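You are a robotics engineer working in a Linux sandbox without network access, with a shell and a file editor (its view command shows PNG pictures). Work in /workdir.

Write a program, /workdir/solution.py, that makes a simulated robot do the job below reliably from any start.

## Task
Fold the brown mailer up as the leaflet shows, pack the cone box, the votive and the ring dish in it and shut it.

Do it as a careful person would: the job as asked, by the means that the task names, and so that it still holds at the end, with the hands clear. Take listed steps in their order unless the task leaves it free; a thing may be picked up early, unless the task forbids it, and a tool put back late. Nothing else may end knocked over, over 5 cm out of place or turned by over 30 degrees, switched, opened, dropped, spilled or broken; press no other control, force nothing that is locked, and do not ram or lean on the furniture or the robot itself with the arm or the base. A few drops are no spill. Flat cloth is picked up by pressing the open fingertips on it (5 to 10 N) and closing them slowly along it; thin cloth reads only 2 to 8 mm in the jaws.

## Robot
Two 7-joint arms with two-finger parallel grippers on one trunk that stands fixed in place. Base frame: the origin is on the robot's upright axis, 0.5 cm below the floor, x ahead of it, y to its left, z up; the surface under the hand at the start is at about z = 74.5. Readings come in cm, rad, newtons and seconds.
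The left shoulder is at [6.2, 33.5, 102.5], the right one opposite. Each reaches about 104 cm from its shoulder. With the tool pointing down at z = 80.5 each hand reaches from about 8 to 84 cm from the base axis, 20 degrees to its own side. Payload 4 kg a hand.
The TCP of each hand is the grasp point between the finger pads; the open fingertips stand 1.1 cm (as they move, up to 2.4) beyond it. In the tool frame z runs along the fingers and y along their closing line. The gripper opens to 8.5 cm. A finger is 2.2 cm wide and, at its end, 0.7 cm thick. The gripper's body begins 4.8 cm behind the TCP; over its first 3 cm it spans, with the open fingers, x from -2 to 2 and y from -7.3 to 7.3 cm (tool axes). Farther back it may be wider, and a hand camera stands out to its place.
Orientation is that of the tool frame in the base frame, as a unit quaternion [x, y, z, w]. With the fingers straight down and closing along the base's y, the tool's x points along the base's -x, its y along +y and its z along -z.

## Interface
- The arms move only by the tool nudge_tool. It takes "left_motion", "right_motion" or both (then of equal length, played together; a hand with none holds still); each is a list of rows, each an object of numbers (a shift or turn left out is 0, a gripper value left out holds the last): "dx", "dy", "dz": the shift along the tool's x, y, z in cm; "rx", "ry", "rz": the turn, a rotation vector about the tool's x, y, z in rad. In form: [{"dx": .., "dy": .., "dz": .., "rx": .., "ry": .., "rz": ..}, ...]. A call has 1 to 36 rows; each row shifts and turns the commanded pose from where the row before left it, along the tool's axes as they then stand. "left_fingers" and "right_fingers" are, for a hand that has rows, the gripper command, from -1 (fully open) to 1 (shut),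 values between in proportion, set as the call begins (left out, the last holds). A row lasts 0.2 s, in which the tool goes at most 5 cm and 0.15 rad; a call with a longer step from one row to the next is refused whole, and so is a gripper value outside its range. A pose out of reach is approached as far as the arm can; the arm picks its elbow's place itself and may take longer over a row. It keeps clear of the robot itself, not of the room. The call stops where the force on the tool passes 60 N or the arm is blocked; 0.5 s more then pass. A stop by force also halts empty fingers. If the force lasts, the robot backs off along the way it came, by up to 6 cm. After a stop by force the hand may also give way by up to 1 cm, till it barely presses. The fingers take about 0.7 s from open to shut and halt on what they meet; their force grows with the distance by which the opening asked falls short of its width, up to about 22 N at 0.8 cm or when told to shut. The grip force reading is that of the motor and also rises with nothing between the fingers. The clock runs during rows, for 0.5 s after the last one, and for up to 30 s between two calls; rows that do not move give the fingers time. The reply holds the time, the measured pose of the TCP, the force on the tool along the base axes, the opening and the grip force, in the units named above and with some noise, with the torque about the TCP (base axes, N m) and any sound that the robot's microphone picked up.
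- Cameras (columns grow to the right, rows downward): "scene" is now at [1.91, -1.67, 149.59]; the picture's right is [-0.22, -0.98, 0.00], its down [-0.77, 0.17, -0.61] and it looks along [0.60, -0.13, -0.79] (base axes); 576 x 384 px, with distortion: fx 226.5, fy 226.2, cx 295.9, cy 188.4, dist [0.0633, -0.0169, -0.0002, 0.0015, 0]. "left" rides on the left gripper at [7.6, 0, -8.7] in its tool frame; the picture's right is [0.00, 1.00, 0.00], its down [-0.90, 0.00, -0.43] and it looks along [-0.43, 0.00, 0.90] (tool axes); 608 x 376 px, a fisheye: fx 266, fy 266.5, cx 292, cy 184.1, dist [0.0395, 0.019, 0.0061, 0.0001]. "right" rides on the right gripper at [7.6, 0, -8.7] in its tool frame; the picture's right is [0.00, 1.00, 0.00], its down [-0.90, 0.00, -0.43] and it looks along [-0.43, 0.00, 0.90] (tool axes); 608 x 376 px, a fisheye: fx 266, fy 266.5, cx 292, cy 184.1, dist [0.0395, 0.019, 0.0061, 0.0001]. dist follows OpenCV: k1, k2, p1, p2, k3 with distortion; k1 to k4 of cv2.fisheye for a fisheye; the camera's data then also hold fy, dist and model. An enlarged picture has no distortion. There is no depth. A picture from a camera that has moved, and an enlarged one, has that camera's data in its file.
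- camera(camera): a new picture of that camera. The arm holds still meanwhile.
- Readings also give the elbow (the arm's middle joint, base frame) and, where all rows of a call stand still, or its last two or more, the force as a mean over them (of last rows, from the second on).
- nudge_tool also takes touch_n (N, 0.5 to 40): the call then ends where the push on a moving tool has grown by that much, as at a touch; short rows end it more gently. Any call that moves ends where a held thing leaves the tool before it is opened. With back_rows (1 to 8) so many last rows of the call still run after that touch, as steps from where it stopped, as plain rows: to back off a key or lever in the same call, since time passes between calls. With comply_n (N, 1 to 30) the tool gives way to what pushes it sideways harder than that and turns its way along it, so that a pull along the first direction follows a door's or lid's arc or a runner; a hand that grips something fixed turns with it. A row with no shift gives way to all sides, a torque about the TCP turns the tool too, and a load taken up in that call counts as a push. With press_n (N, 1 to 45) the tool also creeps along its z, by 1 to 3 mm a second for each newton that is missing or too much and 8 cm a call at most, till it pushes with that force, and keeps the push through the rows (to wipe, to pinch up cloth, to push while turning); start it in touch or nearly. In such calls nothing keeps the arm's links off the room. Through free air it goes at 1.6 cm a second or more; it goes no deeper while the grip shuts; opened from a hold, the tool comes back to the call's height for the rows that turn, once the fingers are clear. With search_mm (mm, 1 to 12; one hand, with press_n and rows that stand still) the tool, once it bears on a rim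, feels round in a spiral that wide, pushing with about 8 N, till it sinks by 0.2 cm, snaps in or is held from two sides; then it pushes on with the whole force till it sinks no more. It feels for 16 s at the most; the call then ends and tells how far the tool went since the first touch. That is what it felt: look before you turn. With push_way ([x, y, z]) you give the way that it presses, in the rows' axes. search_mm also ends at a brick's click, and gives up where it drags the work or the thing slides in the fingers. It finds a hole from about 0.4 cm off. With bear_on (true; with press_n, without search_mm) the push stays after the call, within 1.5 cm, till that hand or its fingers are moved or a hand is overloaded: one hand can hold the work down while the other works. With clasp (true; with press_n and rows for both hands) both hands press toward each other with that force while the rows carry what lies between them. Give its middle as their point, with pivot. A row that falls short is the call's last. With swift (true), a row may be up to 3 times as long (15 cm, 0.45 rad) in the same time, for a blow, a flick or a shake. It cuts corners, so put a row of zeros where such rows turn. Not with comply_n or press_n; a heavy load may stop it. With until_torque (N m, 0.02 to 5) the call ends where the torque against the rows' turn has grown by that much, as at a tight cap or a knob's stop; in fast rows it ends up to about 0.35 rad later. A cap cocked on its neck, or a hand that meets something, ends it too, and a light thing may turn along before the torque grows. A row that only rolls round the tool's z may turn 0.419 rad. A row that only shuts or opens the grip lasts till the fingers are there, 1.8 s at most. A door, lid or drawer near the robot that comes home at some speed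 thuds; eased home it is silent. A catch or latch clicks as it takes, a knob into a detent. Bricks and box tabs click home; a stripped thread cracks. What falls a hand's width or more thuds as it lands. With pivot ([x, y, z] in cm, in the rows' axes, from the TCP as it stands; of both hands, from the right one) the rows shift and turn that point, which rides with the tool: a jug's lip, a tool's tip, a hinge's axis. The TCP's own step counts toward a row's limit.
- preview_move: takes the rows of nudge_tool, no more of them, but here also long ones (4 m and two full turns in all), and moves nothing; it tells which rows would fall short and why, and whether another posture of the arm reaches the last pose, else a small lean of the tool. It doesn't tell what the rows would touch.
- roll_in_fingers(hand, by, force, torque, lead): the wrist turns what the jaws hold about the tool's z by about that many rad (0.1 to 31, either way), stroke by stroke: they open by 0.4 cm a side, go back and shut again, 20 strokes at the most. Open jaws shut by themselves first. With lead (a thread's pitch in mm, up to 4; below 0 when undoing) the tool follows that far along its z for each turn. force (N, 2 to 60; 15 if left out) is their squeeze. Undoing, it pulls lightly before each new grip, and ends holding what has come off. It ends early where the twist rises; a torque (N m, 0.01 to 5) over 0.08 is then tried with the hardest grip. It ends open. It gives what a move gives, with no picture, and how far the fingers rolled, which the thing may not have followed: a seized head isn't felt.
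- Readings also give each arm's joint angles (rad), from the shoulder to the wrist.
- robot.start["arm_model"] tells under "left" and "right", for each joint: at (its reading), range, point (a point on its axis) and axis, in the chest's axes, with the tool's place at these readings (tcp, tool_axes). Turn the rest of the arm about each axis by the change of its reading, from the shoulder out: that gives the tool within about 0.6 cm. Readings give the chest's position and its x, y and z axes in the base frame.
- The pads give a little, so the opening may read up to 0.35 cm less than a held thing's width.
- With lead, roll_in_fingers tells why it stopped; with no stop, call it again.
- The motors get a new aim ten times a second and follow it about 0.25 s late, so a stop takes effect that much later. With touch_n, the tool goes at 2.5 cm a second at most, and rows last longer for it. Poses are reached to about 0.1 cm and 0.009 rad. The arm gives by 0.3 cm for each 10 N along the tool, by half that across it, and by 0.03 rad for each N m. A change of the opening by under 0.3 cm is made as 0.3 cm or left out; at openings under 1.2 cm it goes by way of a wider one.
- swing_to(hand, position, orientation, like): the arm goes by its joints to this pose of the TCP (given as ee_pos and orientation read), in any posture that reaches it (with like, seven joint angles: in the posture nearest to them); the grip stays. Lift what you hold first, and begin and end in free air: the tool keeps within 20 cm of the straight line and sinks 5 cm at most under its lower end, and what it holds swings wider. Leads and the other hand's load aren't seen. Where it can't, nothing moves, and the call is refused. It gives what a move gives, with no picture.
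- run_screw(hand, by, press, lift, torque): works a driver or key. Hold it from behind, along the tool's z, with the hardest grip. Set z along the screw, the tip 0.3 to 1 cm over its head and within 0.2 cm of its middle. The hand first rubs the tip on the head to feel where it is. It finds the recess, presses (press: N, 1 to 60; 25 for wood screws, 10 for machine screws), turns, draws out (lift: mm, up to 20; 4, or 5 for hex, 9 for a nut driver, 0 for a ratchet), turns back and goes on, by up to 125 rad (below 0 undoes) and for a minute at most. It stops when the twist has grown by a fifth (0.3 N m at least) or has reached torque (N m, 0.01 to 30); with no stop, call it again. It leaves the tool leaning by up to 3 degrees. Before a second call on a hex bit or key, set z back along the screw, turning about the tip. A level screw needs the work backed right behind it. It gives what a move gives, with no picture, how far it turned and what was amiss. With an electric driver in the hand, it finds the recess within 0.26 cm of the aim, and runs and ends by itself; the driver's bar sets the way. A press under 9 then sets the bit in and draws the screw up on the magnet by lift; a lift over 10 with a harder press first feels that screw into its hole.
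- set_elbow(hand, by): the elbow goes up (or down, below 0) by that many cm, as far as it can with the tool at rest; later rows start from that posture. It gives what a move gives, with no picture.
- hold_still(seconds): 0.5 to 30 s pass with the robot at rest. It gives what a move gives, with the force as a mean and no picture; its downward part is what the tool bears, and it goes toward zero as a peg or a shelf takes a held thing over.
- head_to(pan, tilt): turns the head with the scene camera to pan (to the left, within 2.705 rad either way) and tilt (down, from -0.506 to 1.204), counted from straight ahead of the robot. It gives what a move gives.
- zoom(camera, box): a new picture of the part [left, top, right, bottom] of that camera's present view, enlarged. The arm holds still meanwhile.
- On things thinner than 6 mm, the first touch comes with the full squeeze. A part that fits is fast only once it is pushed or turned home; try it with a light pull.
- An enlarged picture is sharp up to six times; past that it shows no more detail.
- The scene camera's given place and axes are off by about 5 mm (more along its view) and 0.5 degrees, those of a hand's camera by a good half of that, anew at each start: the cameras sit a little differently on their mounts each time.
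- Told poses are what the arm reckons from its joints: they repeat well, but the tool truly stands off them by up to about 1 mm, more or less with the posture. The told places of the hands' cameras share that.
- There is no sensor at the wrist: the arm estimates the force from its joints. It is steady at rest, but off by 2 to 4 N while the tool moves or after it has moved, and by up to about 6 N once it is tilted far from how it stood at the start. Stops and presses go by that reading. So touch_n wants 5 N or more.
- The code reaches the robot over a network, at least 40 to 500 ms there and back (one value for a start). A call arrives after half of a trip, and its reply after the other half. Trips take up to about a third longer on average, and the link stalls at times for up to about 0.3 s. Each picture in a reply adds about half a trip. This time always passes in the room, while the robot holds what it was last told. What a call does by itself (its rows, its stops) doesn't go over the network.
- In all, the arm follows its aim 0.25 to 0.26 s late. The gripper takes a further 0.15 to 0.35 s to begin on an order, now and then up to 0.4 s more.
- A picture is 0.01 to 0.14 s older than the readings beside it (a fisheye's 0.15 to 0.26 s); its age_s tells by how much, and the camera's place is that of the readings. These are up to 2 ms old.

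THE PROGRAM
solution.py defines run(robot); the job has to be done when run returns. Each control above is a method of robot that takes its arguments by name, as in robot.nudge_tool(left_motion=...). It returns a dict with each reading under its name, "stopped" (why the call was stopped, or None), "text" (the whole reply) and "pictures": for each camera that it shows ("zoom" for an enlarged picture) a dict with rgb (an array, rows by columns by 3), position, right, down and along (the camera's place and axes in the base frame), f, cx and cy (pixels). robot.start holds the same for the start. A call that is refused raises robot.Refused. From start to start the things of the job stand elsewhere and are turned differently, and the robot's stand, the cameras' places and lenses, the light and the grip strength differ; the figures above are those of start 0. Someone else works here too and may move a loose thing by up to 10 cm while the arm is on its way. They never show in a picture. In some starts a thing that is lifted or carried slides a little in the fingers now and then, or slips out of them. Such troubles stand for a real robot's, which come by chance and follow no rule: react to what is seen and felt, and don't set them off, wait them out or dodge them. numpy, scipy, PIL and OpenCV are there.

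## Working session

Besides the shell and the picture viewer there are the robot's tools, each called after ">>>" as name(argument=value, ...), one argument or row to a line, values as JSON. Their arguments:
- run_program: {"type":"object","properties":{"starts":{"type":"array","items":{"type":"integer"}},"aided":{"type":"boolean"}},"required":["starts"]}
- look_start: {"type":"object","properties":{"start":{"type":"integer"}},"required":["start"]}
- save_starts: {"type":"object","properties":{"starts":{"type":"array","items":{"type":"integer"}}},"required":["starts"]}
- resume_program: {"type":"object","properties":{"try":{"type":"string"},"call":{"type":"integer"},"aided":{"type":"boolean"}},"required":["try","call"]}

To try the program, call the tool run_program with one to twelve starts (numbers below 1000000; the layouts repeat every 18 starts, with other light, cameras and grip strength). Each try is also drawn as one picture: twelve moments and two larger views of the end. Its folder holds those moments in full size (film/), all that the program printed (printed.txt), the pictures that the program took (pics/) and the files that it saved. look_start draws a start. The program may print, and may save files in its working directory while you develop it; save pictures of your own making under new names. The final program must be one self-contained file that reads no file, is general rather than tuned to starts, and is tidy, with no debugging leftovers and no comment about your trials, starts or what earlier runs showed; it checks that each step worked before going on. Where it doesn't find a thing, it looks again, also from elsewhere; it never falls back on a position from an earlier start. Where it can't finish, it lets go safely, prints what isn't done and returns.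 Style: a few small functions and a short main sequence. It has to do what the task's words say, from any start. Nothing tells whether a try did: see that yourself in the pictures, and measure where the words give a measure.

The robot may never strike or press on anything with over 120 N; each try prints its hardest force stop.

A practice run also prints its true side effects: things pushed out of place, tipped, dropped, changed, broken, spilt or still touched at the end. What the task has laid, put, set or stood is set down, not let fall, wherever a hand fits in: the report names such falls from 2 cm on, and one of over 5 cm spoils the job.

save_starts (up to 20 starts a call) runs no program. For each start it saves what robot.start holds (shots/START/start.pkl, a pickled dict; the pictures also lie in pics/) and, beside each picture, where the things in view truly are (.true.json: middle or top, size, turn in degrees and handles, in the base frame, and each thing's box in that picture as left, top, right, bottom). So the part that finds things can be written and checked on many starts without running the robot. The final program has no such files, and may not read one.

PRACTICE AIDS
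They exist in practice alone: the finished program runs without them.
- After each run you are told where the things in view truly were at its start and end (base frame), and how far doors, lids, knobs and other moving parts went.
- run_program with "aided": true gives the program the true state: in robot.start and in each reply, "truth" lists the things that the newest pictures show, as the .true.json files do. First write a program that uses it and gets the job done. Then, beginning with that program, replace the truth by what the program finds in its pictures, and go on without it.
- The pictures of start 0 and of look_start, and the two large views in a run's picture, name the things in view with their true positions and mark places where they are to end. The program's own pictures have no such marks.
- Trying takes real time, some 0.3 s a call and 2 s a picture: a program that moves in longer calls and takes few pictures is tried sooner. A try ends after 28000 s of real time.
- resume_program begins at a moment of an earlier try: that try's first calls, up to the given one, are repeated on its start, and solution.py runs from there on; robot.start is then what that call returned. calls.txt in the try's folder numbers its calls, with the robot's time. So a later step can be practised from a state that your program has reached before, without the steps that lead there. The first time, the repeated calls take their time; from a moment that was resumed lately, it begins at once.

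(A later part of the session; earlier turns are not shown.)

>>> run_program(
  starts=[0],
  aided=true,
)

```text
start 0: the program ran to its end; ended at 130 s after 41 calls; force stops 0; side effects: mailer is still touched; mailer back is still touched; picture: runs/016_start0/film.png
truly, at the start (base frame, cm): brown mailer middle [46.7, -16.1, 74.7], turned -86.0 degrees; cone box middle [60.7, -36.4, 75.5], turned -120.0 degrees; brown mailer inside top [47.1, -16.1, 74.8], turned -86.0 degrees; votive middle [53.0, 10.9, 75.6], turned -176.0 degrees; ring dish middle [70.8, -34.3, 75.4], turned 152.0 degrees; drain pin middle [47.6, 18.8, 77.3], turned -89.0 degrees; drain pin middle [42.8, 18.7, 77.3], turned -89.0 degrees; brown mailer left inner wall middle [45.2, 3.2, 74.7], turned to 0.0 degrees (shut 90.0, open 0.0); drain pin middle [52.4, 18.9, 77.3], turned -89.0 degrees; brown mailer left wall top middle [45.5, -0.1, 74.7], turned to 0.0 degrees (shut 90.0, open 0.0); pin block middle [47.6, 18.8, 75.6], turned -89.0 degrees; brown mailer left outer wall middle [45.7, -3.5, 74.7], turned to 0.0 degrees (shut 90.0, open 0.0); brown mailer left back ear middle [54.8, -3.5, 74.7], turned to 0.0 degrees (shut 90.0, open 0.0); brown mailer left front ear middle [36.7, -4.8, 74.7], turned to -0.0 degrees (shut 90.0, open 0.0); brown mailer right inner wall middle [48.1, -35.4, 74.7], turned to 0.0 degrees (shut 90.0, open 0.0); planter core middle [45.4, 26.2, 76.7], turned 91.0 degrees
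truly, at the end (base frame, cm): brown mailer middle [46.7, -16.1, 74.7], turned -86.0 degrees; cone box middle [60.7, -36.4, 75.5], turned -120.0 degrees; brown mailer inside top [47.1, -16.1, 74.8], turned -86.0 degrees; votive middle [53.0, 10.9, 75.6], turned -176.0 degrees; ring dish middle [70.8, -34.3, 75.4], turned 152.0 degrees; brown mailer back wall middle [55.9, -15.4, 74.7], turned to 0.0 degrees (shut 90.0, open 0.0); brown mailer right back ear middle [56.7, -27.4, 74.7], turned to 0.0 degrees (shut 90.0, open 0.0); brown mailer right outer wall middle [47.7, -28.7, 74.7], turned to 0.0 degrees (shut 90.0, open 0.0); brown mailer left back ear middle [55.1, -6.5, 77.4], turned to 95.1 degrees (shut 90.0, open 0.0); brown mailer right wall top middle [48.0, -32.1, 74.7], turned to -0.0 degrees (shut 90.0, open 0.0); brown mailer right inner wall middle [48.2, -35.4, 74.7], turned to -0.0 degrees (shut 90.0, open 0.0); brown mailer front wall middle [37.6, -16.8, 74.7], turned to -0.0 degrees (shut 90.0, open 0.0); brown mailer right lid wing middle [65.9, -25.4, 74.7], turned to 0.0 degrees (shut 90.0, open 0.0); brown mailer lid middle [64.9, -14.7, 74.7], turned to 0.0 degrees (shut 90.0, open 0.0); brown mailer right front ear middle [38.6, -28.8, 74.7], turned to 0.0 degrees (shut 90.0, open 0.0); brown mailer left outer wall middle [45.8, -3.5, 74.7], turned to 0.0 degrees (shut 90.0, open 0.0)
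truly, parts that move: brown mailer left inner wall turns from 90 (shut) to 0 (open) degrees: 0 at the start, 0 to 0 on the way, -0 at the end; brown mailer left wall top turns from 90 (shut) to 0 (open) degrees: 0 at the start, 0 to 0 on the way, -0 at the end; brown mailer left outer wall turns from 90 (shut) to 0 (open) degrees: 0 at the start, 0 to 0 on the way, 0 at the end; brown mailer left back ear turns from 90 (shut) to 0 (open) degrees: 0 at the start, 0 to 161.7 on the way, 95.1 at the end; brown mailer left front ear turns from 90 (shut) to 0 (open) degrees: -0 at the start, -0 to -0 on the way, -0 at the end; brown mailer right inner wall turns from 90 (shut) to 0 (open) degrees: 0 at the start, 0 to 0 on the way, -0 at the end; brown mailer back wall turns from 90 (shut) to 0 (open) degrees: -0 at the start, -0 to -0 on the way, 0 at the end; brown mailer right back ear turns from 90 (shut) to 0 (open) degrees: 0 at the start, 0 to 0 on the way, 0 at the end
```

```bash
cd /workdir && dev/l | cut -c1-200
```

```text
/workdir/runs/016_start0
1 hold_floor G r[-2.2,-25.2,30.9]w3.48 F[0,-0,0] M=0.0,0.0,0.2y0t0
2 hold_floor S r[4.3,-4.4,11.0]w3.48 F[-1,-1,1]
3 hold_floor  r[4.3,-4.6,1.4]w3.48 F[-0,-1,1]
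4 hold_floor T r[4.3,-4.6,0.7]w3.48 F[-1,0,2]
5 hold_floor P r[4.4,-4.6,0.6]w3.73 F[-7,-1,25]
6 fold_flap G l[0.2,23.3,27.9]w3.56 F[-1,1,-1]
7 fold_flap S l[-11.5,4.0,11.1]w3.56 F[-0,1,-1]
8 fold_flap  l[-11.6,4.0,0.9]w3.56 F[0,0,-2]
9 fold_flap T l[-11.6,4.0,0.3]w3.56 F[-0,0,0]
10 fold_flap T l[-10.2,3.9,0.5]w3.56 F[0,0,2]
edge 5.8524457495919915 6.27 0.05123059325147991
11 fold_flap  l[-8.1,4.1,4.4]w3.56 F[0,1,-2]
12 fold_flap W l[-8.1,4.1,4.4]w3.56 F[-0,1,-2] r[4.4,-4.6,0.6]w3.67 F[-5,0,25]
13 fold_flap  l[-10.5,4.0,1.1]w3.56 F[0,1,-1]
14 fold_flap  l[-0.3,4.1,3.2]w3.56 F[-0,1,0]
15 fold_flap W l[-0.3,4.1,3.2]w3.56 F[-0,1,-0] r[4.4,-4.6,0.6]w3.67 F[-5,0,25]
16 fold_flap  l[-5.3,4.1,5.4]w3.56 F[0,-0,-1]
17 rise  l[-5.3,4.0,11.0]w3.56 F[0,1,-1]
19 fold_front_ear G l[-5.4,4.1,10.8]w0.00 F[2,2,-1]
20 fold_front_ear S l[-9.2,13.1,11.0]w0.00 F[-0,-0,-1]
21 fold_front_ear  l[-9.6,13.5,2.0]w0.00 F[-0,1,0]
22 fold_front_ear  l[-2.7,11.5,1.9]w0.00 F[-1,0,-1]
23 fold_front_ear  l[-2.1,8.4,2.0]w0.00 F[-1,1,-2]
24 fold_front_ear  l[-2.7,6.9,2.0]w0.00 F[-0,1,-0]
25 fold_front_ear  l[-3.5,6.0,1.9]w0.00 F[1,0,-2]
26 fold_front_ear W l[-3.5,6.0,2.0]w0.00 F[1,0,-2] r[4.4,-4.6,0.6]w3.67 F[-5,0,25]
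27 fold_front_ear  l[-2.9,11.8,1.9]w0.00 F[0,0,-1]
28 rise  l[-2.8,11.8,11.0]w0.00 F[1,1,-2]
29 fold_flap G l[-2.8,11.9,11.1]w3.48 F[1,1,-2]
30 fold_flap S l[8.8,14.0,10.9]w3.48 F[-2,1,-0]
31 fold_flap  l[8.8,13.9,1.1]w3.48 F[0,2,0]
32 fold_flap T l[8.7,14.0,0.3]w3.48 F[-0,1,-1]
33 fold_flap T l[8.8,13.2,0.3]w3.51 F[0,3,-1]
edge 5.687953264748634 5.65 0.0602228837197992
34 fold_flap  l[8.8,11.2,4.6]w3.59 F[-0,6,3] lbe=49
35 fold_flap W l[8.8,11.2,4.6]w3.59 F[-0,6,3] r[4.4,-4.6,0.6]w3.67 F[-5,0,25]
36 fold_flap  l[8.8,13.0,1.4]w3.48 F[-1,0,0] lbe=23
37 fold_flap  l[8.7,3.3,2.4]w3.48 F[-0,2,0] lbe=161
38 fold_flap W l[8.7,3.3,2.4]w3.48 F[-0,1,-0] r[4.4,-4.6,0.6]w3.67 F[-5,0,25] lbe=162
39 fold_flap  l[8.8,7.7,5.4]w3.48 F[1,1,-0] lbe=95
40 rise  l[8.7,7.8,11.0]w3.48 F[-1,1,-1]
```

```bash
cd /workdir && ls . dev && cat dev/core.py
```

```text
.:
__pycache__
dev
pics
runs
shots
solution.py
start0
tmp

dev:
b
core.py
cv.py
e1.py
e2.py
e3.py
e4.py
e5.py
e6.py
e7.py
fold.py
l
lib0.py
m.py
spy.py
t1.py
top.py
import numpy as np
from scipy.optimize import least_squares
from scipy.spatial.transform import Rotation

X, Y, Z = np.eye(3)
SIDE = {"left": 1, "right": -1}
OTHER = {"left": "right", "right": "left"}


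class Trouble(Exception):
    """A step could not be done."""


# ---------------------------------------------------------------- geometry

def vec(*parts):
    return np.array(parts, float)


def turn(axis, degrees):
    """Rotation matrix about an axis of any length."""
    return Rotation.from_rotvec(np.radians(degrees) * np.asarray(axis) / max(np.linalg.norm(axis), 1e-9)).as_matrix()


def tool(spin, u=0.0, v=0.0):
    """Fingers down, spun about the vertical, with the wrist leaning toward u and v (degrees)."""
    return turn(np.cross(Z, [u, v, 0]), np.hypot(u, v)) @ turn(Z, spin) @ np.diag([-1.0, 1, -1])


def tip_length(gap):
    """How far the fingertips stand beyond the TCP at this opening."""
    return np.sqrt(5.75 ** 2 - (gap / 2 - 0.57) ** 2) - 3.31


def tip_offset(axes, gap, finger=None):
    """From the TCP to the middle of the fingertips, or to the inner edge of the one on the side `finger`."""
    side = 0 if finger is None else np.sign(axes[:, 1] @ finger)
    return axes @ vec(0, side * gap / 2, tip_length(gap))


def tips_at(point, axes, gap=0.0, finger=None):
    return np.asarray(point, float) - tip_offset(axes, gap, finger), axes


def arm_shape(model, joints):
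    """Points and axes of the joints, and the tool's pose, in the chest's axes."""
    R, t, points, axes = np.eye(3), np.zeros(3), [], []
    for point, axis, angle in zip(np.array(model["point"]), np.array(model["axis"]), joints - np.array(model["at"])):
        points.append(R @ point + t)
        axes.append(R @ axis)
        R = R @ turn(axis, np.degrees(angle))
        t = points[-1] - R @ point
    return np.array(points), np.array(axes), R @ model["tcp"] + t, R @ np.array(model["tool_axes"]).T


def solve_arm(model, position, orientation, joints):
    """Joint angles near `joints`, the third one kept, that give a pose in the chest's axes; None if there are none."""
    joints, free = np.array(joints, float), [0, 1, 3, 4, 5, 6]
    for _ in range(40):
        points, axes, tcp, R = arm_shape(model, joints)
        miss = np.r_[(position - tcp) / 30, Rotation.from_matrix(orientation @ R.T).as_rotvec()]
        if np.linalg.norm(miss) < 2e-3:
            return joints
        J = np.hstack([np.cross(axes, tcp - points) / 30, axes])[free].T
        step = J.T @ np.linalg.solve(J @ J.T + 1e-3 * np.eye(6), miss)
        joints[free] += step * min(1, 0.5 / np.abs(step).max())
    return None


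# ---------------------------------------------------------------- motion

class Rig:
    """The robot, driven in the mailer's frame: u toward the lid, v to the left, z up from the table."""

    def __init__(self, robot):
        self.robot, self.state = robot, robot.start
        self.model = robot.start["arm_model"]
        self.origin, self.axes = np.zeros(3), np.eye(3)
        self.aim = {hand: self.reading(hand) for hand in SIDE}

    def reading(self, hand):
        return vec(*self.state[hand + "_ee_pos"]), Rotation.from_quat(self.state[hand + "_orientation"]).as_matrix()

    def to_base(self, pose):
        return self.origin + self.axes @ pose[0], self.axes @ pose[1]

    def to_frame(self, pose):
        return self.axes.T @ (pose[0] - self.origin), self.axes.T @ pose[1]

    def pose(self, hand):
        return self.to_frame(self.reading(hand))

    def gap(self, hand):
        return self.state[hand + "_gripper_width"]

    def tip(self, hand, finger=None):
        position, axes = self.pose(hand)
        return position + tip_offset(axes, self.gap(hand), finger)

    def force(self, hand):
        return self.axes.T @ self.state[hand + "_contact_force"]

    def steps(self, paths, step):
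        """The hands' paths as equally many poses in the base frame, each within a row of the one before."""
        out = {hand: [self.aim[hand]] for hand in paths}
        for goals in zip(*paths.values()):
            legs = {}
            for hand, goal in zip(paths, goals):
                (p, R), (q, S) = out[hand][-1], self.to_base(goal)
                legs[hand] = p, R, q - p, Rotation.from_matrix(R.T @ S).as_rotvec()
            count = 1 + int(max(max(np.linalg.norm(d) / step, np.linalg.norm(r) / 0.14) for _, _, d, r in legs.values()))
            for hand, (p, R, d, r) in legs.items():
                out[hand] += [(p + d * k / count, R @ Rotation.from_rotvec(r * k / count).as_matrix()) for k in range(1, count + 1)]
        return out

    def move_both(self, paths, step=3.0, **options):
        """Runs the hands through their poses; returns why the robot stopped early, or None."""
        poses = self.steps(paths, step)
        total = len(next(iter(poses.values()))) - 1
        for first in range(0, total, 36):
            part = {hand: way[first:first + 37] for hand, way in poses.items()}
            self.state = self.robot.nudge_tool(**{hand + "_motion": rows(way) for hand, way in part.items()}, **options)
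            why = "out of reach" if "out of reach" in self.state["text"] else self.state["stopped"]
            self.aim.update({hand: self.reading(hand) if why else way[-1] for hand, way in part.items()})
            if why:
                return why
        return None

    def move(self, hand, *path, step=3.0, **options):
        why = self.move_both({hand: path}, step, **options)
        if why:
            raise Trouble(f"the {hand} hand was stopped: {why}")

    def touch(self, hand, way, newtons=5.0, step=0.12):
        """Feels along `way`; tells whether the hand met something."""
        position, axes = self.to_frame(self.aim[hand])
        return "force" in (self.move_both({hand: [(position + way, axes)]}, step, touch_n=newtons) or "")

    def shift(self, hand, way, **options):
        position, axes = self.to_frame(self.aim[hand])
        self.move(hand, (position + way, axes), **options)

    def grip(self, hand, gap):
        self.state = self.robot.nudge_tool(**{hand + "_motion": [{"dz": 0.0}], hand + "_fingers": float(1 - gap / 4.25)})

    def bear(self, hand, newtons):
        down = self.aim[hand][1].T @ -Z
        self.state = self.robot.nudge_tool(**{hand + "_motion": [{"dz": 0.0}] * 4}, press_n=newtons, bear_on=True, push_way=down.tolist())
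        position, axes = self.reading(hand)
        self.aim[hand] = position - 0.04 * newtons * Z, self.aim[hand][1]

    def wait(self, seconds):
        self.state = self.robot.hold_still(seconds=seconds)

    def posture(self, hand, path):
        """Joint angles at the first pose from which the whole path is run clear of the joints' ends, the elbow high."""
        model, side, chest = self.model[hand], SIDE[hand], vec(*self.state["chest position"])
        low, high = np.array(model["range"]).T
        path = [(p - chest, R) for p, R in map(self.to_base, path)]
        toward = path[0][0] - model["point"][1]
        heading, camera = np.arctan2(toward[1], toward[0]), np.arctan2(path[0][1][1, 0], path[0][1][0, 0])
        best = -np.inf, None
        for third in ((0, 0.3, -0.3, 0.6, -0.6, -0.9) if hand == "left" else (0.1, 0.4, 0.7, 1.0, 1.3)):
            way = [vec(-side * heading, 0.6, third, 1.4, 0, 1.1, side * (heading - camera))]
            for pose in path:
                way.append(None if way[-1] is None else solve_arm(model, *pose, way[-1]))
            if way[-1] is not None:
                way = np.array(way[1:])
                way[:, 6] -= 2 * np.pi * np.round(way[:, 6].mean() / (2 * np.pi))
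                score = min(0.45, np.minimum(way - low, high - way).min()) - 0.1 * abs(third)
                if score > best[0]:
                    best = score, way[0]
        if best[1] is None:
            raise Trouble(f"the {hand} arm has no posture for its next move")
        return best[1]

    def swing(self, hand, *path):
        """Swings to the first pose of a path, in a posture that suits the rest of it."""
        position, axes = self.to_base(path[0])
        self.state = self.robot.swing_to(hand=hand, position=position.tolist(), like=self.posture(hand, path).tolist(),
                                         orientation=Rotation.from_matrix(axes).as_quat().tolist())
        self.aim[hand] = self.reading(hand)
        if self.state["stopped"]:
            raise Trouble(f"the {hand} arm was stopped: {self.state['stopped']}")


def rows(poses):
    """Rows for nudge_tool that lead from each pose to the next."""
    steps = [np.r_[R.T @ (q - p), Rotation.from_matrix(R.T @ S).as_rotvec()] for (p, R), (q, S) in zip(poses, poses[1:])]
    return [dict(zip(("dx", "dy", "dz", "rx", "ry", "rz"), step.tolist())) for step in steps]
```

```bash
cd /workdir && cat dev/fold.py dev/spy.py dev/t1.py dev/b dev/l dev/m.py dev/cv.py
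```

```text
# ---------------------------------------------------------------- folding

CREASE_TIME = 5.0
EAR_V = 9.25


def rise(rig, hand, height):
    """Draws the hand straight up until its fingertips are at this height."""
    rig.shift(hand, max(0.0, height - rig.tip(hand)[2]) * Z)
    rig.aim[hand] = rig.reading(hand)


def hold_floor(rig, hand, u, gap, v=3.5, lean_u=0.0):
    """Pins the mailer's floor with two fingertips, the wrist leaning off to the hand's own side."""
    side = SIDE[hand]
    axes = tool(180 + 90 * side, v=25 * side)
    over, near = (tips_at((u, v * side, z), axes, gap) for z in (11, 1.4))
    rig.grip(hand, gap)
    rig.swing(hand, over, near)
    rig.move(hand, near)
    if not rig.touch(hand, -1.5 * Z):
        raise Trouble("the mailer's floor was not felt")
    rig.bear(hand, 25)


def fold_flap(rig, hand, hinge, out, length, spin, angle, lean=7, aside=0):
    """Pries a flat flap up by its edge, gets behind it and creases it over to `angle`."""
    gap = 3.5

    def finger(degrees, radius, lean, sink=0.0, aside=0):
        a = np.radians(degrees)
        point = hinge + radius * (np.cos(a) * out + np.sin(a) * Z) - sink * Z
        return tips_at(point, turn(X, -aside) @ tool(spin, *lean * out[:2]), gap, out)

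    near = finger(0, length + 0.8, 8, -0.6)
    over = near[0] + 10 * Z, near[1]
    rig.grip(hand, gap)
    rig.swing(hand, over, near, finger(angle, length, lean))
    rig.move(hand, near)
    rig.touch(hand, -1.2 * Z)
    sink = hinge[2] - rig.tip(hand, out)[2]
    if not rig.touch(hand, -1.6 * out, 5, 0.08):
        raise Trouble("the flap's edge was not felt")
    edge = (rig.tip(hand, out) - hinge) @ out
    log('edge', edge, length, sink)
    rig.move(hand, *[finger(a, edge - 0.25 - 0.1 * a / 50, 8, sink) for a in (0, 0, *range(2, 51, 3))])
    rig.wait(1.5)
    rig.move(hand, finger(45, length + 1, 8), finger(20, length + 1.2, 8), finger(24, length + 0.3, lean, 1.8))
    way = [finger(a, length - 0.1, lean, np.interp(a, [60, 90], [1.8, 1.0])) for a in range(24, 90, 5)]
    way += [finger(a, length - 1.1, lean, 0, aside*min(1,(a-90)/20)) for a in np.arange(90, angle + 1, 5)]
    rig.move(hand, *way)
    rig.wait(CREASE_TIME)
    rig.move(hand, *[finger(a, length - 1, lean) for a in np.arange(angle, angle * 0.6 - 10, -8)])
    rise(rig, hand, 11)


def fold_front_ear(rig, hand):
    """Sweeps an ear of the standing front wall round into the box and creases it."""
    side = SIDE[hand]
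    axes = tool(180 + 90 * side, v=10 * side)

    def finger(degrees, radius=4.6, z=2.0):
        a = np.radians(degrees)
        return tips_at((-6.6 + radius * np.sin(a), side * (EAR_V + radius * np.cos(a)), z), axes)

    rig.grip(hand, 0)
    rig.swing(hand, finger(-35, z=11), finger(-35), finger(140))
    rig.move(hand, finger(-35, 5.2))
    for top in (60, 100, 120, 135):
        rig.move(hand, *[finger(a) for a in range({60:-25,100:60,120:100,135:120}[top], top+1, 5)])
    rig.wait(CREASE_TIME)
    rig.move(hand, *[finger(a) for a in range(135, 50, -10)])
    rise(rig, hand, 11)

ARM_MODEL={'left': {'at': [0.35064, 0.42167, -0.35605, 1.3467, 0.14504, 1.39871, 2.43945], 'range': [[-3.05433, 3.05433], [-2.19911, 2.19911], [-3.05433, 3.05433], [0.03491, 2.53073], [-3.05433, 3.05433], [-2.04204, 2.04204], [-3.05433, 3.05433]], 'point': [[6.0, 33.0, -12.84], [6.18, 33.5, 0.0], [14.49, 31.15, 19.2], [22.18, 27.7, 38.48], [37.45, 13.93, 35.0], [45.41, 7.17, 33.19], [45.39, 7.15, 16.44]], 'axis': [[0.0, 0.0, -1.0], [0.3435, 0.9391, 0.0], [0.3844, -0.1406, 0.9124], [0.6207, 0.771, -0.1427], [0.7517, -0.6369, -0.1712], [0.6464, 0.763, -0.0003], [-0.0003, -0.0002, -1.0]], 'slides': [False, False, False, False, False, False, False], 'tcp': [45.39, 7.15, 2.24], 'tool_axes': [[-1.0, 0.0007, 0.0003], [0.0007, 1.0, -0.0002], [-0.0003, -0.0002, -1.0]]}, 'right': {'at': [0.63862, 0.41801, 1.27444, 1.50325, -0.39811, 1.51599, -2.50961], 'range': [[-3.05433, 3.05433], [-2.19911, 2.19911], [-3.05433, 3.05433], [0.03491, 2.53073], [-3.05433, 3.05433], [-2.04204, 2.04204], [-3.05433, 3.05433]], 'point': [[6.0, -33.0, -12.84], [6.32, -33.43, 0.0], [13.56, -28.85, 19.23], [20.75, -23.28, 38.2], [37.86, -35.12, 36.77], [46.39, -41.37, 36.17], [46.37, -41.35, 19.43]], 'axis': [[0.0, 0.0, 1.0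], [-0.5961, 0.8029, 0.0], [-0.326, -0.242, -0.9139], [0.5277, 0.7555, -0.3883], [-0.8046, 0.5911, 0.0567], [0.592, 0.8059, -0.0013], [0.0023, 0.0, 1.0]], 'slides': [False, False, False, False, False, False, False], 'tcp': [46.33, -41.35, 5.22], 'tool_axes': [[-1.0, 0.0016, 0.0023], [0.0016, 1.0, 0.0], [-0.0023, 0.0, -1.0]]}}
import sys, time, traceback, json
np.set_printoptions(precision=2, suppress=True, linewidth=200)
LOG = open('log.txt', 'w'); JL = open('joints.txt', 'w')
def log(*a): print(*a, file=LOG, flush=True)
def f1(v, n=1): return ','.join(f'{x:.{n}f}'.replace('-0.0','0.0') if n==1 else f'{x:.{n}f}' for x in v)
class Spy:
    def __init__(s, robot, n=0):
        s._r = robot; s.start = dict(robot.start); s.start.setdefault('arm_model', ARM_MODEL); s.Refused = robot.Refused; s.n = n; s.rig = None
        s.T = {t['name']: t for t in s.start.get('truth') or []}; s.shown = {}; s.scene = s.start['pictures'].get('scene')
        if 'left_ee_pos' not in s.start: s.start.update(s.hold_still(seconds=0.5))
    def __getattr__(s, name):
        def call(**k):
            fr = [f for f in traceback.extract_stack() if f.name not in ('call','move','move_both','touch','shift','grip','bear','wait','swing','<lambda>')][-1]
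            try: r = getattr(s._r, name)(**k)
            except s.Refused as e:
                log('REFUSED', name, fr.name, str(e)[:300]); raise
            s.n += 1
            now = {t['name']: t for t in r.get('truth') or []}; s.T.update(now)
            if 'left_ee_pos' in r and s.rig:
                g = s.rig; old = g.state; g.state = r
                hs = [h for h in SIDE if h + '_motion' in k or k.get('hand') == h] or list(SIDE)
                A = {''.join(w[0] for w in n[13:].split()): round(t['now']) for n, t in sorted(now.items()) if 'now' in t}
                m = now.get('brown mailer')
                if m: A['M'] = f1(g.axes.T @ (np.array(m['centre']) - g.origin)) + f"y{m['yaw'] + 90 - np.degrees(np.arctan2(g.axes[1,0], g.axes[0,0])):.0f}t{m['tilt']}"
                ch = {a: b for a, b in A.items() if s.shown.get(a, 0) != b}; s.shown.update(A)
                tag = {'nudge_tool': 'T' if 'touch_n' in k else 'P' if 'press_n' in k else 'G' if any(h + '_fingers' in k for h in SIDE) else '', 'swing_to': 'S', 'hold_still': 'W'}.get(name, name)
                log(f"{s.n} {fr.name} {tag}", *[f"{h[0]}[{f1(g.tip(h))}]w{g.gap(h):.2f} F[{f1(g.force(h),0)}]" for h in hs], *[f'{a}={b}' for a, b in ch.items()])
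                print(s.n, fr.name, tag, *[f"{h[0]} {f1(r[h+'_joint angles'],2)} e {f1(r[h+'_elbow'],0)}" for h in SIDE], file=JL, flush=True)
                g.state = old
                extra = [l for l in r['text'].split('\n') if not l.startswith(('time_s', 'left_', 'right_', 'chest', 'head', 'left joints', 'right joints', 'truth', 'stops so far', 'hardest press')) and 'changed by as much' not in l and 'mean' not in l]
                if extra: log('   !', ' | '.join(extra)[:220])
            return r
        return call
def true_frame(g):
    T = g.robot.T; m = T['brown mailer']; c = np.array(m['centre'], float); a = m['yaw'] + 90
    g.origin = vec(c[0], c[1], T['votive']['foot_top_z'][0] if not g.origin[2] else g.origin[2]); g.axes = turn(Z, a)
def begin(robot, n=0):
    spy = Spy(robot, n); g = Rig(spy); spy.rig = g
    if spy.T: true_frame(g)
    return g
def shot(g, at=(0, 0, 3), half=20):
    s = g.robot
    if s.scene is None: s.scene = s.camera(camera='scene')['pictures']['scene']
    c = s.scene; d = g.origin + g.axes @ np.array(at, float) - c['position']; zc = d @ c['along']
    x, y, w = c['cx'] + c['f'] * (d @ c['right']) / zc, c['cy'] + c['f'] * (d @ c['down']) / zc, c['f'] * half / zc
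    s.zoom(camera='scene', box=[int(x - w), int(y - w / 1.5), int(x + w), int(y + w / 1.5)])
def run(robot):
    g = begin(robot, N0)
    try: trial(g)
    except Exception: log(traceback.format_exc()[-700:])
def trial(g):
    hold_floor(g, 'right', 4.3, 3.5, 4.5)
    fold_flap(g, 'left', vec(-6.15, 4, 0.15), -X, 6.27, 270, 145, 10, 15)
    shot(g)
    fold_front_ear(g, 'left')
    fold_flap(g, 'left', vec(8.8, EAR_V, 0.15), Y, 5.65, 180, 160, 20)
    shot(g)
#!/bin/bash
# b trial [first call number]
cd /workdir; { cat dev/core.py dev/fold.py dev/see.py dev/main.py dev/spy.py dev/$1.py 2>/dev/null; echo; echo "N0=${2:-0}"; } > solution.py; python3 -m py_compile solution.py
#!/bin/bash
d=$(ls -d /workdir/runs/* | sort -t/ -k4 -n | tail -1); [ -n "$1" ] && d=$(ls -d /workdir/runs/$(printf %03d $1)_*)
echo $d; cat $d/log.txt
#!/usr/bin/env python3
"""montage: m.py [run] [first:last] [cols] [scale]"""
import sys,glob,os
from PIL import Image,ImageDraw
a=sys.argv[1:]+['']*4
runs=sorted(glob.glob('/workdir/runs/*'),key=lambda s:int(os.path.basename(s).split('_')[0]))
d=runs[-1] if a[0] in ('','-') else [r for r in runs if int(os.path.basename(r).split('_')[0])==int(a[0])][0]
fs=[f for f in sorted(glob.glob(d+'/pics/*.png')) if not os.path.basename(f).startswith('000_')]
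if a[1] not in ('','-'):
    if ':' in a[1]: fs=eval('fs[%s]'%a[1])
    else: fs=[fs[int(k)] for k in a[1].split(',')]
cols=int(a[2] or min(3,len(fs))); sc=float(a[3] or 1)
w,h=int(592*sc),int(384*sc)
W=Image.new('RGB',(w*cols,h*((len(fs)+cols-1)//cols)))
for k,f in enumerate(fs):
    im=Image.open(f).convert('RGB'); im=im.resize((int(im.width*sc),int(im.height*sc)),Image.LANCZOS)
    ImageDraw.Draw(im).text((3,3),os.path.basename(f)[:-4],fill=(255,255,0)); W.paste(im,(w*(k%cols),h*(k//cols)))
W.save('/workdir/tmp/a.png'); print(d,len(fs))
import numpy as np, cv2, json
def load(f):
    c=json.load(open(f[:-4]+'.json')); c['rgb']=cv2.imread(f)[:,:,::-1].copy(); return c
def project(c,P):
    d=np.asarray(P,float)-c['position']; z=d@np.array(c['along']); x=d@np.array(c['right'])/z; y=d@np.array(c['down'])/z
    k=c.get('dist')
    if c.get('model')=='fisheye':
        r=np.hypot(x,y)+1e-9; t=np.arctan(r); s=t*(1+k[0]*t**2+k[1]*t**4+k[2]*t**6+k[3]*t**8)/r; x,y=x*s,y*s
    elif k is not None and len(k):
        r2=x*x+y*y; s=1+k[0]*r2+k[1]*r2**2+k[4]*r2**3
        x,y=x*s+2*k[2]*x*y+k[3]*(r2+2*x*x), y*s+k[2]*(r2+2*y*y)+2*k[3]*x*y
    return np.stack([c['cx']+c['f']*x,c['cy']+c.get('fy',c['f'])*y],-1)
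def rectify(c,O,yaw,z,ur,vr,ppc):
    u=np.arange(ur[1],ur[0],-1/ppc); v=np.arange(vr[1],vr[0],-1/ppc); V,U=np.meshgrid(v,u); a=np.radians(yaw)
    P=np.stack([O[0]+U*np.cos(a)-V*np.sin(a),O[1]+U*np.sin(a)+V*np.cos(a),0*U+z],-1)
    m=project(c,P).astype(np.float32); return cv2.remap(c['rgb'],m[...,0],m[...,1],cv2.INTER_CUBIC)
```

```bash
cd /workdir && ls runs runs/016* runs/016*/film start0 start0/pics pics | head -100; dev/l 16 | head -70
```

```text
pics:

runs:
002_start4
003_start0
004_start0
005_start0
006_start0
007_start0
008_start0
009_start0
010_start0
011_start0
012_start0
013_start0
014_start0
015_start0
016_start0

runs/016_start0:
calls.txt
film
film.png
joints.txt
log.txt
pics
printed.txt
solution.py

runs/016_start0/film:
00_0s.png
01_12s.png
02_30s.png
03_45s.png
04_58s.png
05_65s.png
06_79s.png
07_85s.png
08_98s.png
09_112s.png
10_120s.png
11_130s.png

start0:
pics

start0/pics:
000_left.json
000_left.png
000_right.json
000_right.png
000_scene.json
000_scene.png
/workdir/runs/016_start0
1 hold_floor G r[-2.2,-25.2,30.9]w3.48 F[0,-0,0] M=0.0,0.0,0.2y0t0
2 hold_floor S r[4.3,-4.4,11.0]w3.48 F[-1,-1,1]
3 hold_floor  r[4.3,-4.6,1.4]w3.48 F[-0,-1,1]
4 hold_floor T r[4.3,-4.6,0.7]w3.48 F[-1,0,2]
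5 hold_floor P r[4.4,-4.6,0.6]w3.73 F[-7,-1,25]
6 fold_flap G l[0.2,23.3,27.9]w3.56 F[-1,1,-1]
7 fold_flap S l[-11.5,4.0,11.1]w3.56 F[-0,1,-1]
8 fold_flap  l[-11.6,4.0,0.9]w3.56 F[0,0,-2]
9 fold_flap T l[-11.6,4.0,0.3]w3.56 F[-0,0,0]
10 fold_flap T l[-10.2,3.9,0.5]w3.56 F[0,0,2]
edge 5.8524457495919915 6.27 0.05123059325147991
11 fold_flap  l[-8.1,4.1,4.4]w3.56 F[0,1,-2]
12 fold_flap W l[-8.1,4.1,4.4]w3.56 F[-0,1,-2] r[4.4,-4.6,0.6]w3.67 F[-5,0,25]
13 fold_flap  l[-10.5,4.0,1.1]w3.56 F[0,1,-1]
14 fold_flap  l[-0.3,4.1,3.2]w3.56 F[-0,1,0]
15 fold_flap W l[-0.3,4.1,3.2]w3.56 F[-0,1,-0] r[4.4,-4.6,0.6]w3.67 F[-5,0,25]
16 fold_flap  l[-5.3,4.1,5.4]w3.56 F[0,-0,-1]
17 rise  l[-5.3,4.0,11.0]w3.56 F[0,1,-1]
19 fold_front_ear G l[-5.4,4.1,10.8]w0.00 F[2,2,-1]
20 fold_front_ear S l[-9.2,13.1,11.0]w0.00 F[-0,-0,-1]
21 fold_front_ear  l[-9.6,13.5,2.0]w0.00 F[-0,1,0]
22 fold_front_ear  l[-2.7,11.5,1.9]w0.00 F[-1,0,-1]
23 fold_front_ear  l[-2.1,8.4,2.0]w0.00 F[-1,1,-2]
24 fold_front_ear  l[-2.7,6.9,2.0]w0.00 F[-0,1,-0]
25 fold_front_ear  l[-3.5,6.0,1.9]w0.00 F[1,0,-2]
26 fold_front_ear W l[-3.5,6.0,2.0]w0.00 F[1,0,-2] r[4.4,-4.6,0.6]w3.67 F[-5,0,25]
27 fold_front_ear  l[-2.9,11.8,1.9]w0.00 F[0,0,-1]
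28 rise  l[-2.8,11.8,11.0]w0.00 F[1,1,-2]
29 fold_flap G l[-2.8,11.9,11.1]w3.48 F[1,1,-2]
30 fold_flap S l[8.8,14.0,10.9]w3.48 F[-2,1,-0]
31 fold_flap  l[8.8,13.9,1.1]w3.48 F[0,2,0]
32 fold_flap T l[8.7,14.0,0.3]w3.48 F[-0,1,-1]
33 fold_flap T l[8.8,13.2,0.3]w3.51 F[0,3,-1]
edge 5.687953264748634 5.65 0.0602228837197992
34 fold_flap  l[8.8,11.2,4.6]w3.59 F[-0,6,3] lbe=49
35 fold_flap W l[8.8,11.2,4.6]w3.59 F[-0,6,3] r[4.4,-4.6,0.6]w3.67 F[-5,0,25]
36 fold_flap  l[8.8,13.0,1.4]w3.48 F[-1,0,0] lbe=23
37 fold_flap  l[8.7,3.3,2.4]w3.48 F[-0,2,0] lbe=161
38 fold_flap W l[8.7,3.3,2.4]w3.48 F[-0,1,-0] r[4.4,-4.6,0.6]w3.67 F[-5,0,25] lbe=162
39 fold_flap  l[8.8,7.7,5.4]w3.48 F[1,1,-0] lbe=95
40 rise  l[8.7,7.8,11.0]w3.48 F[-1,1,-1]
```

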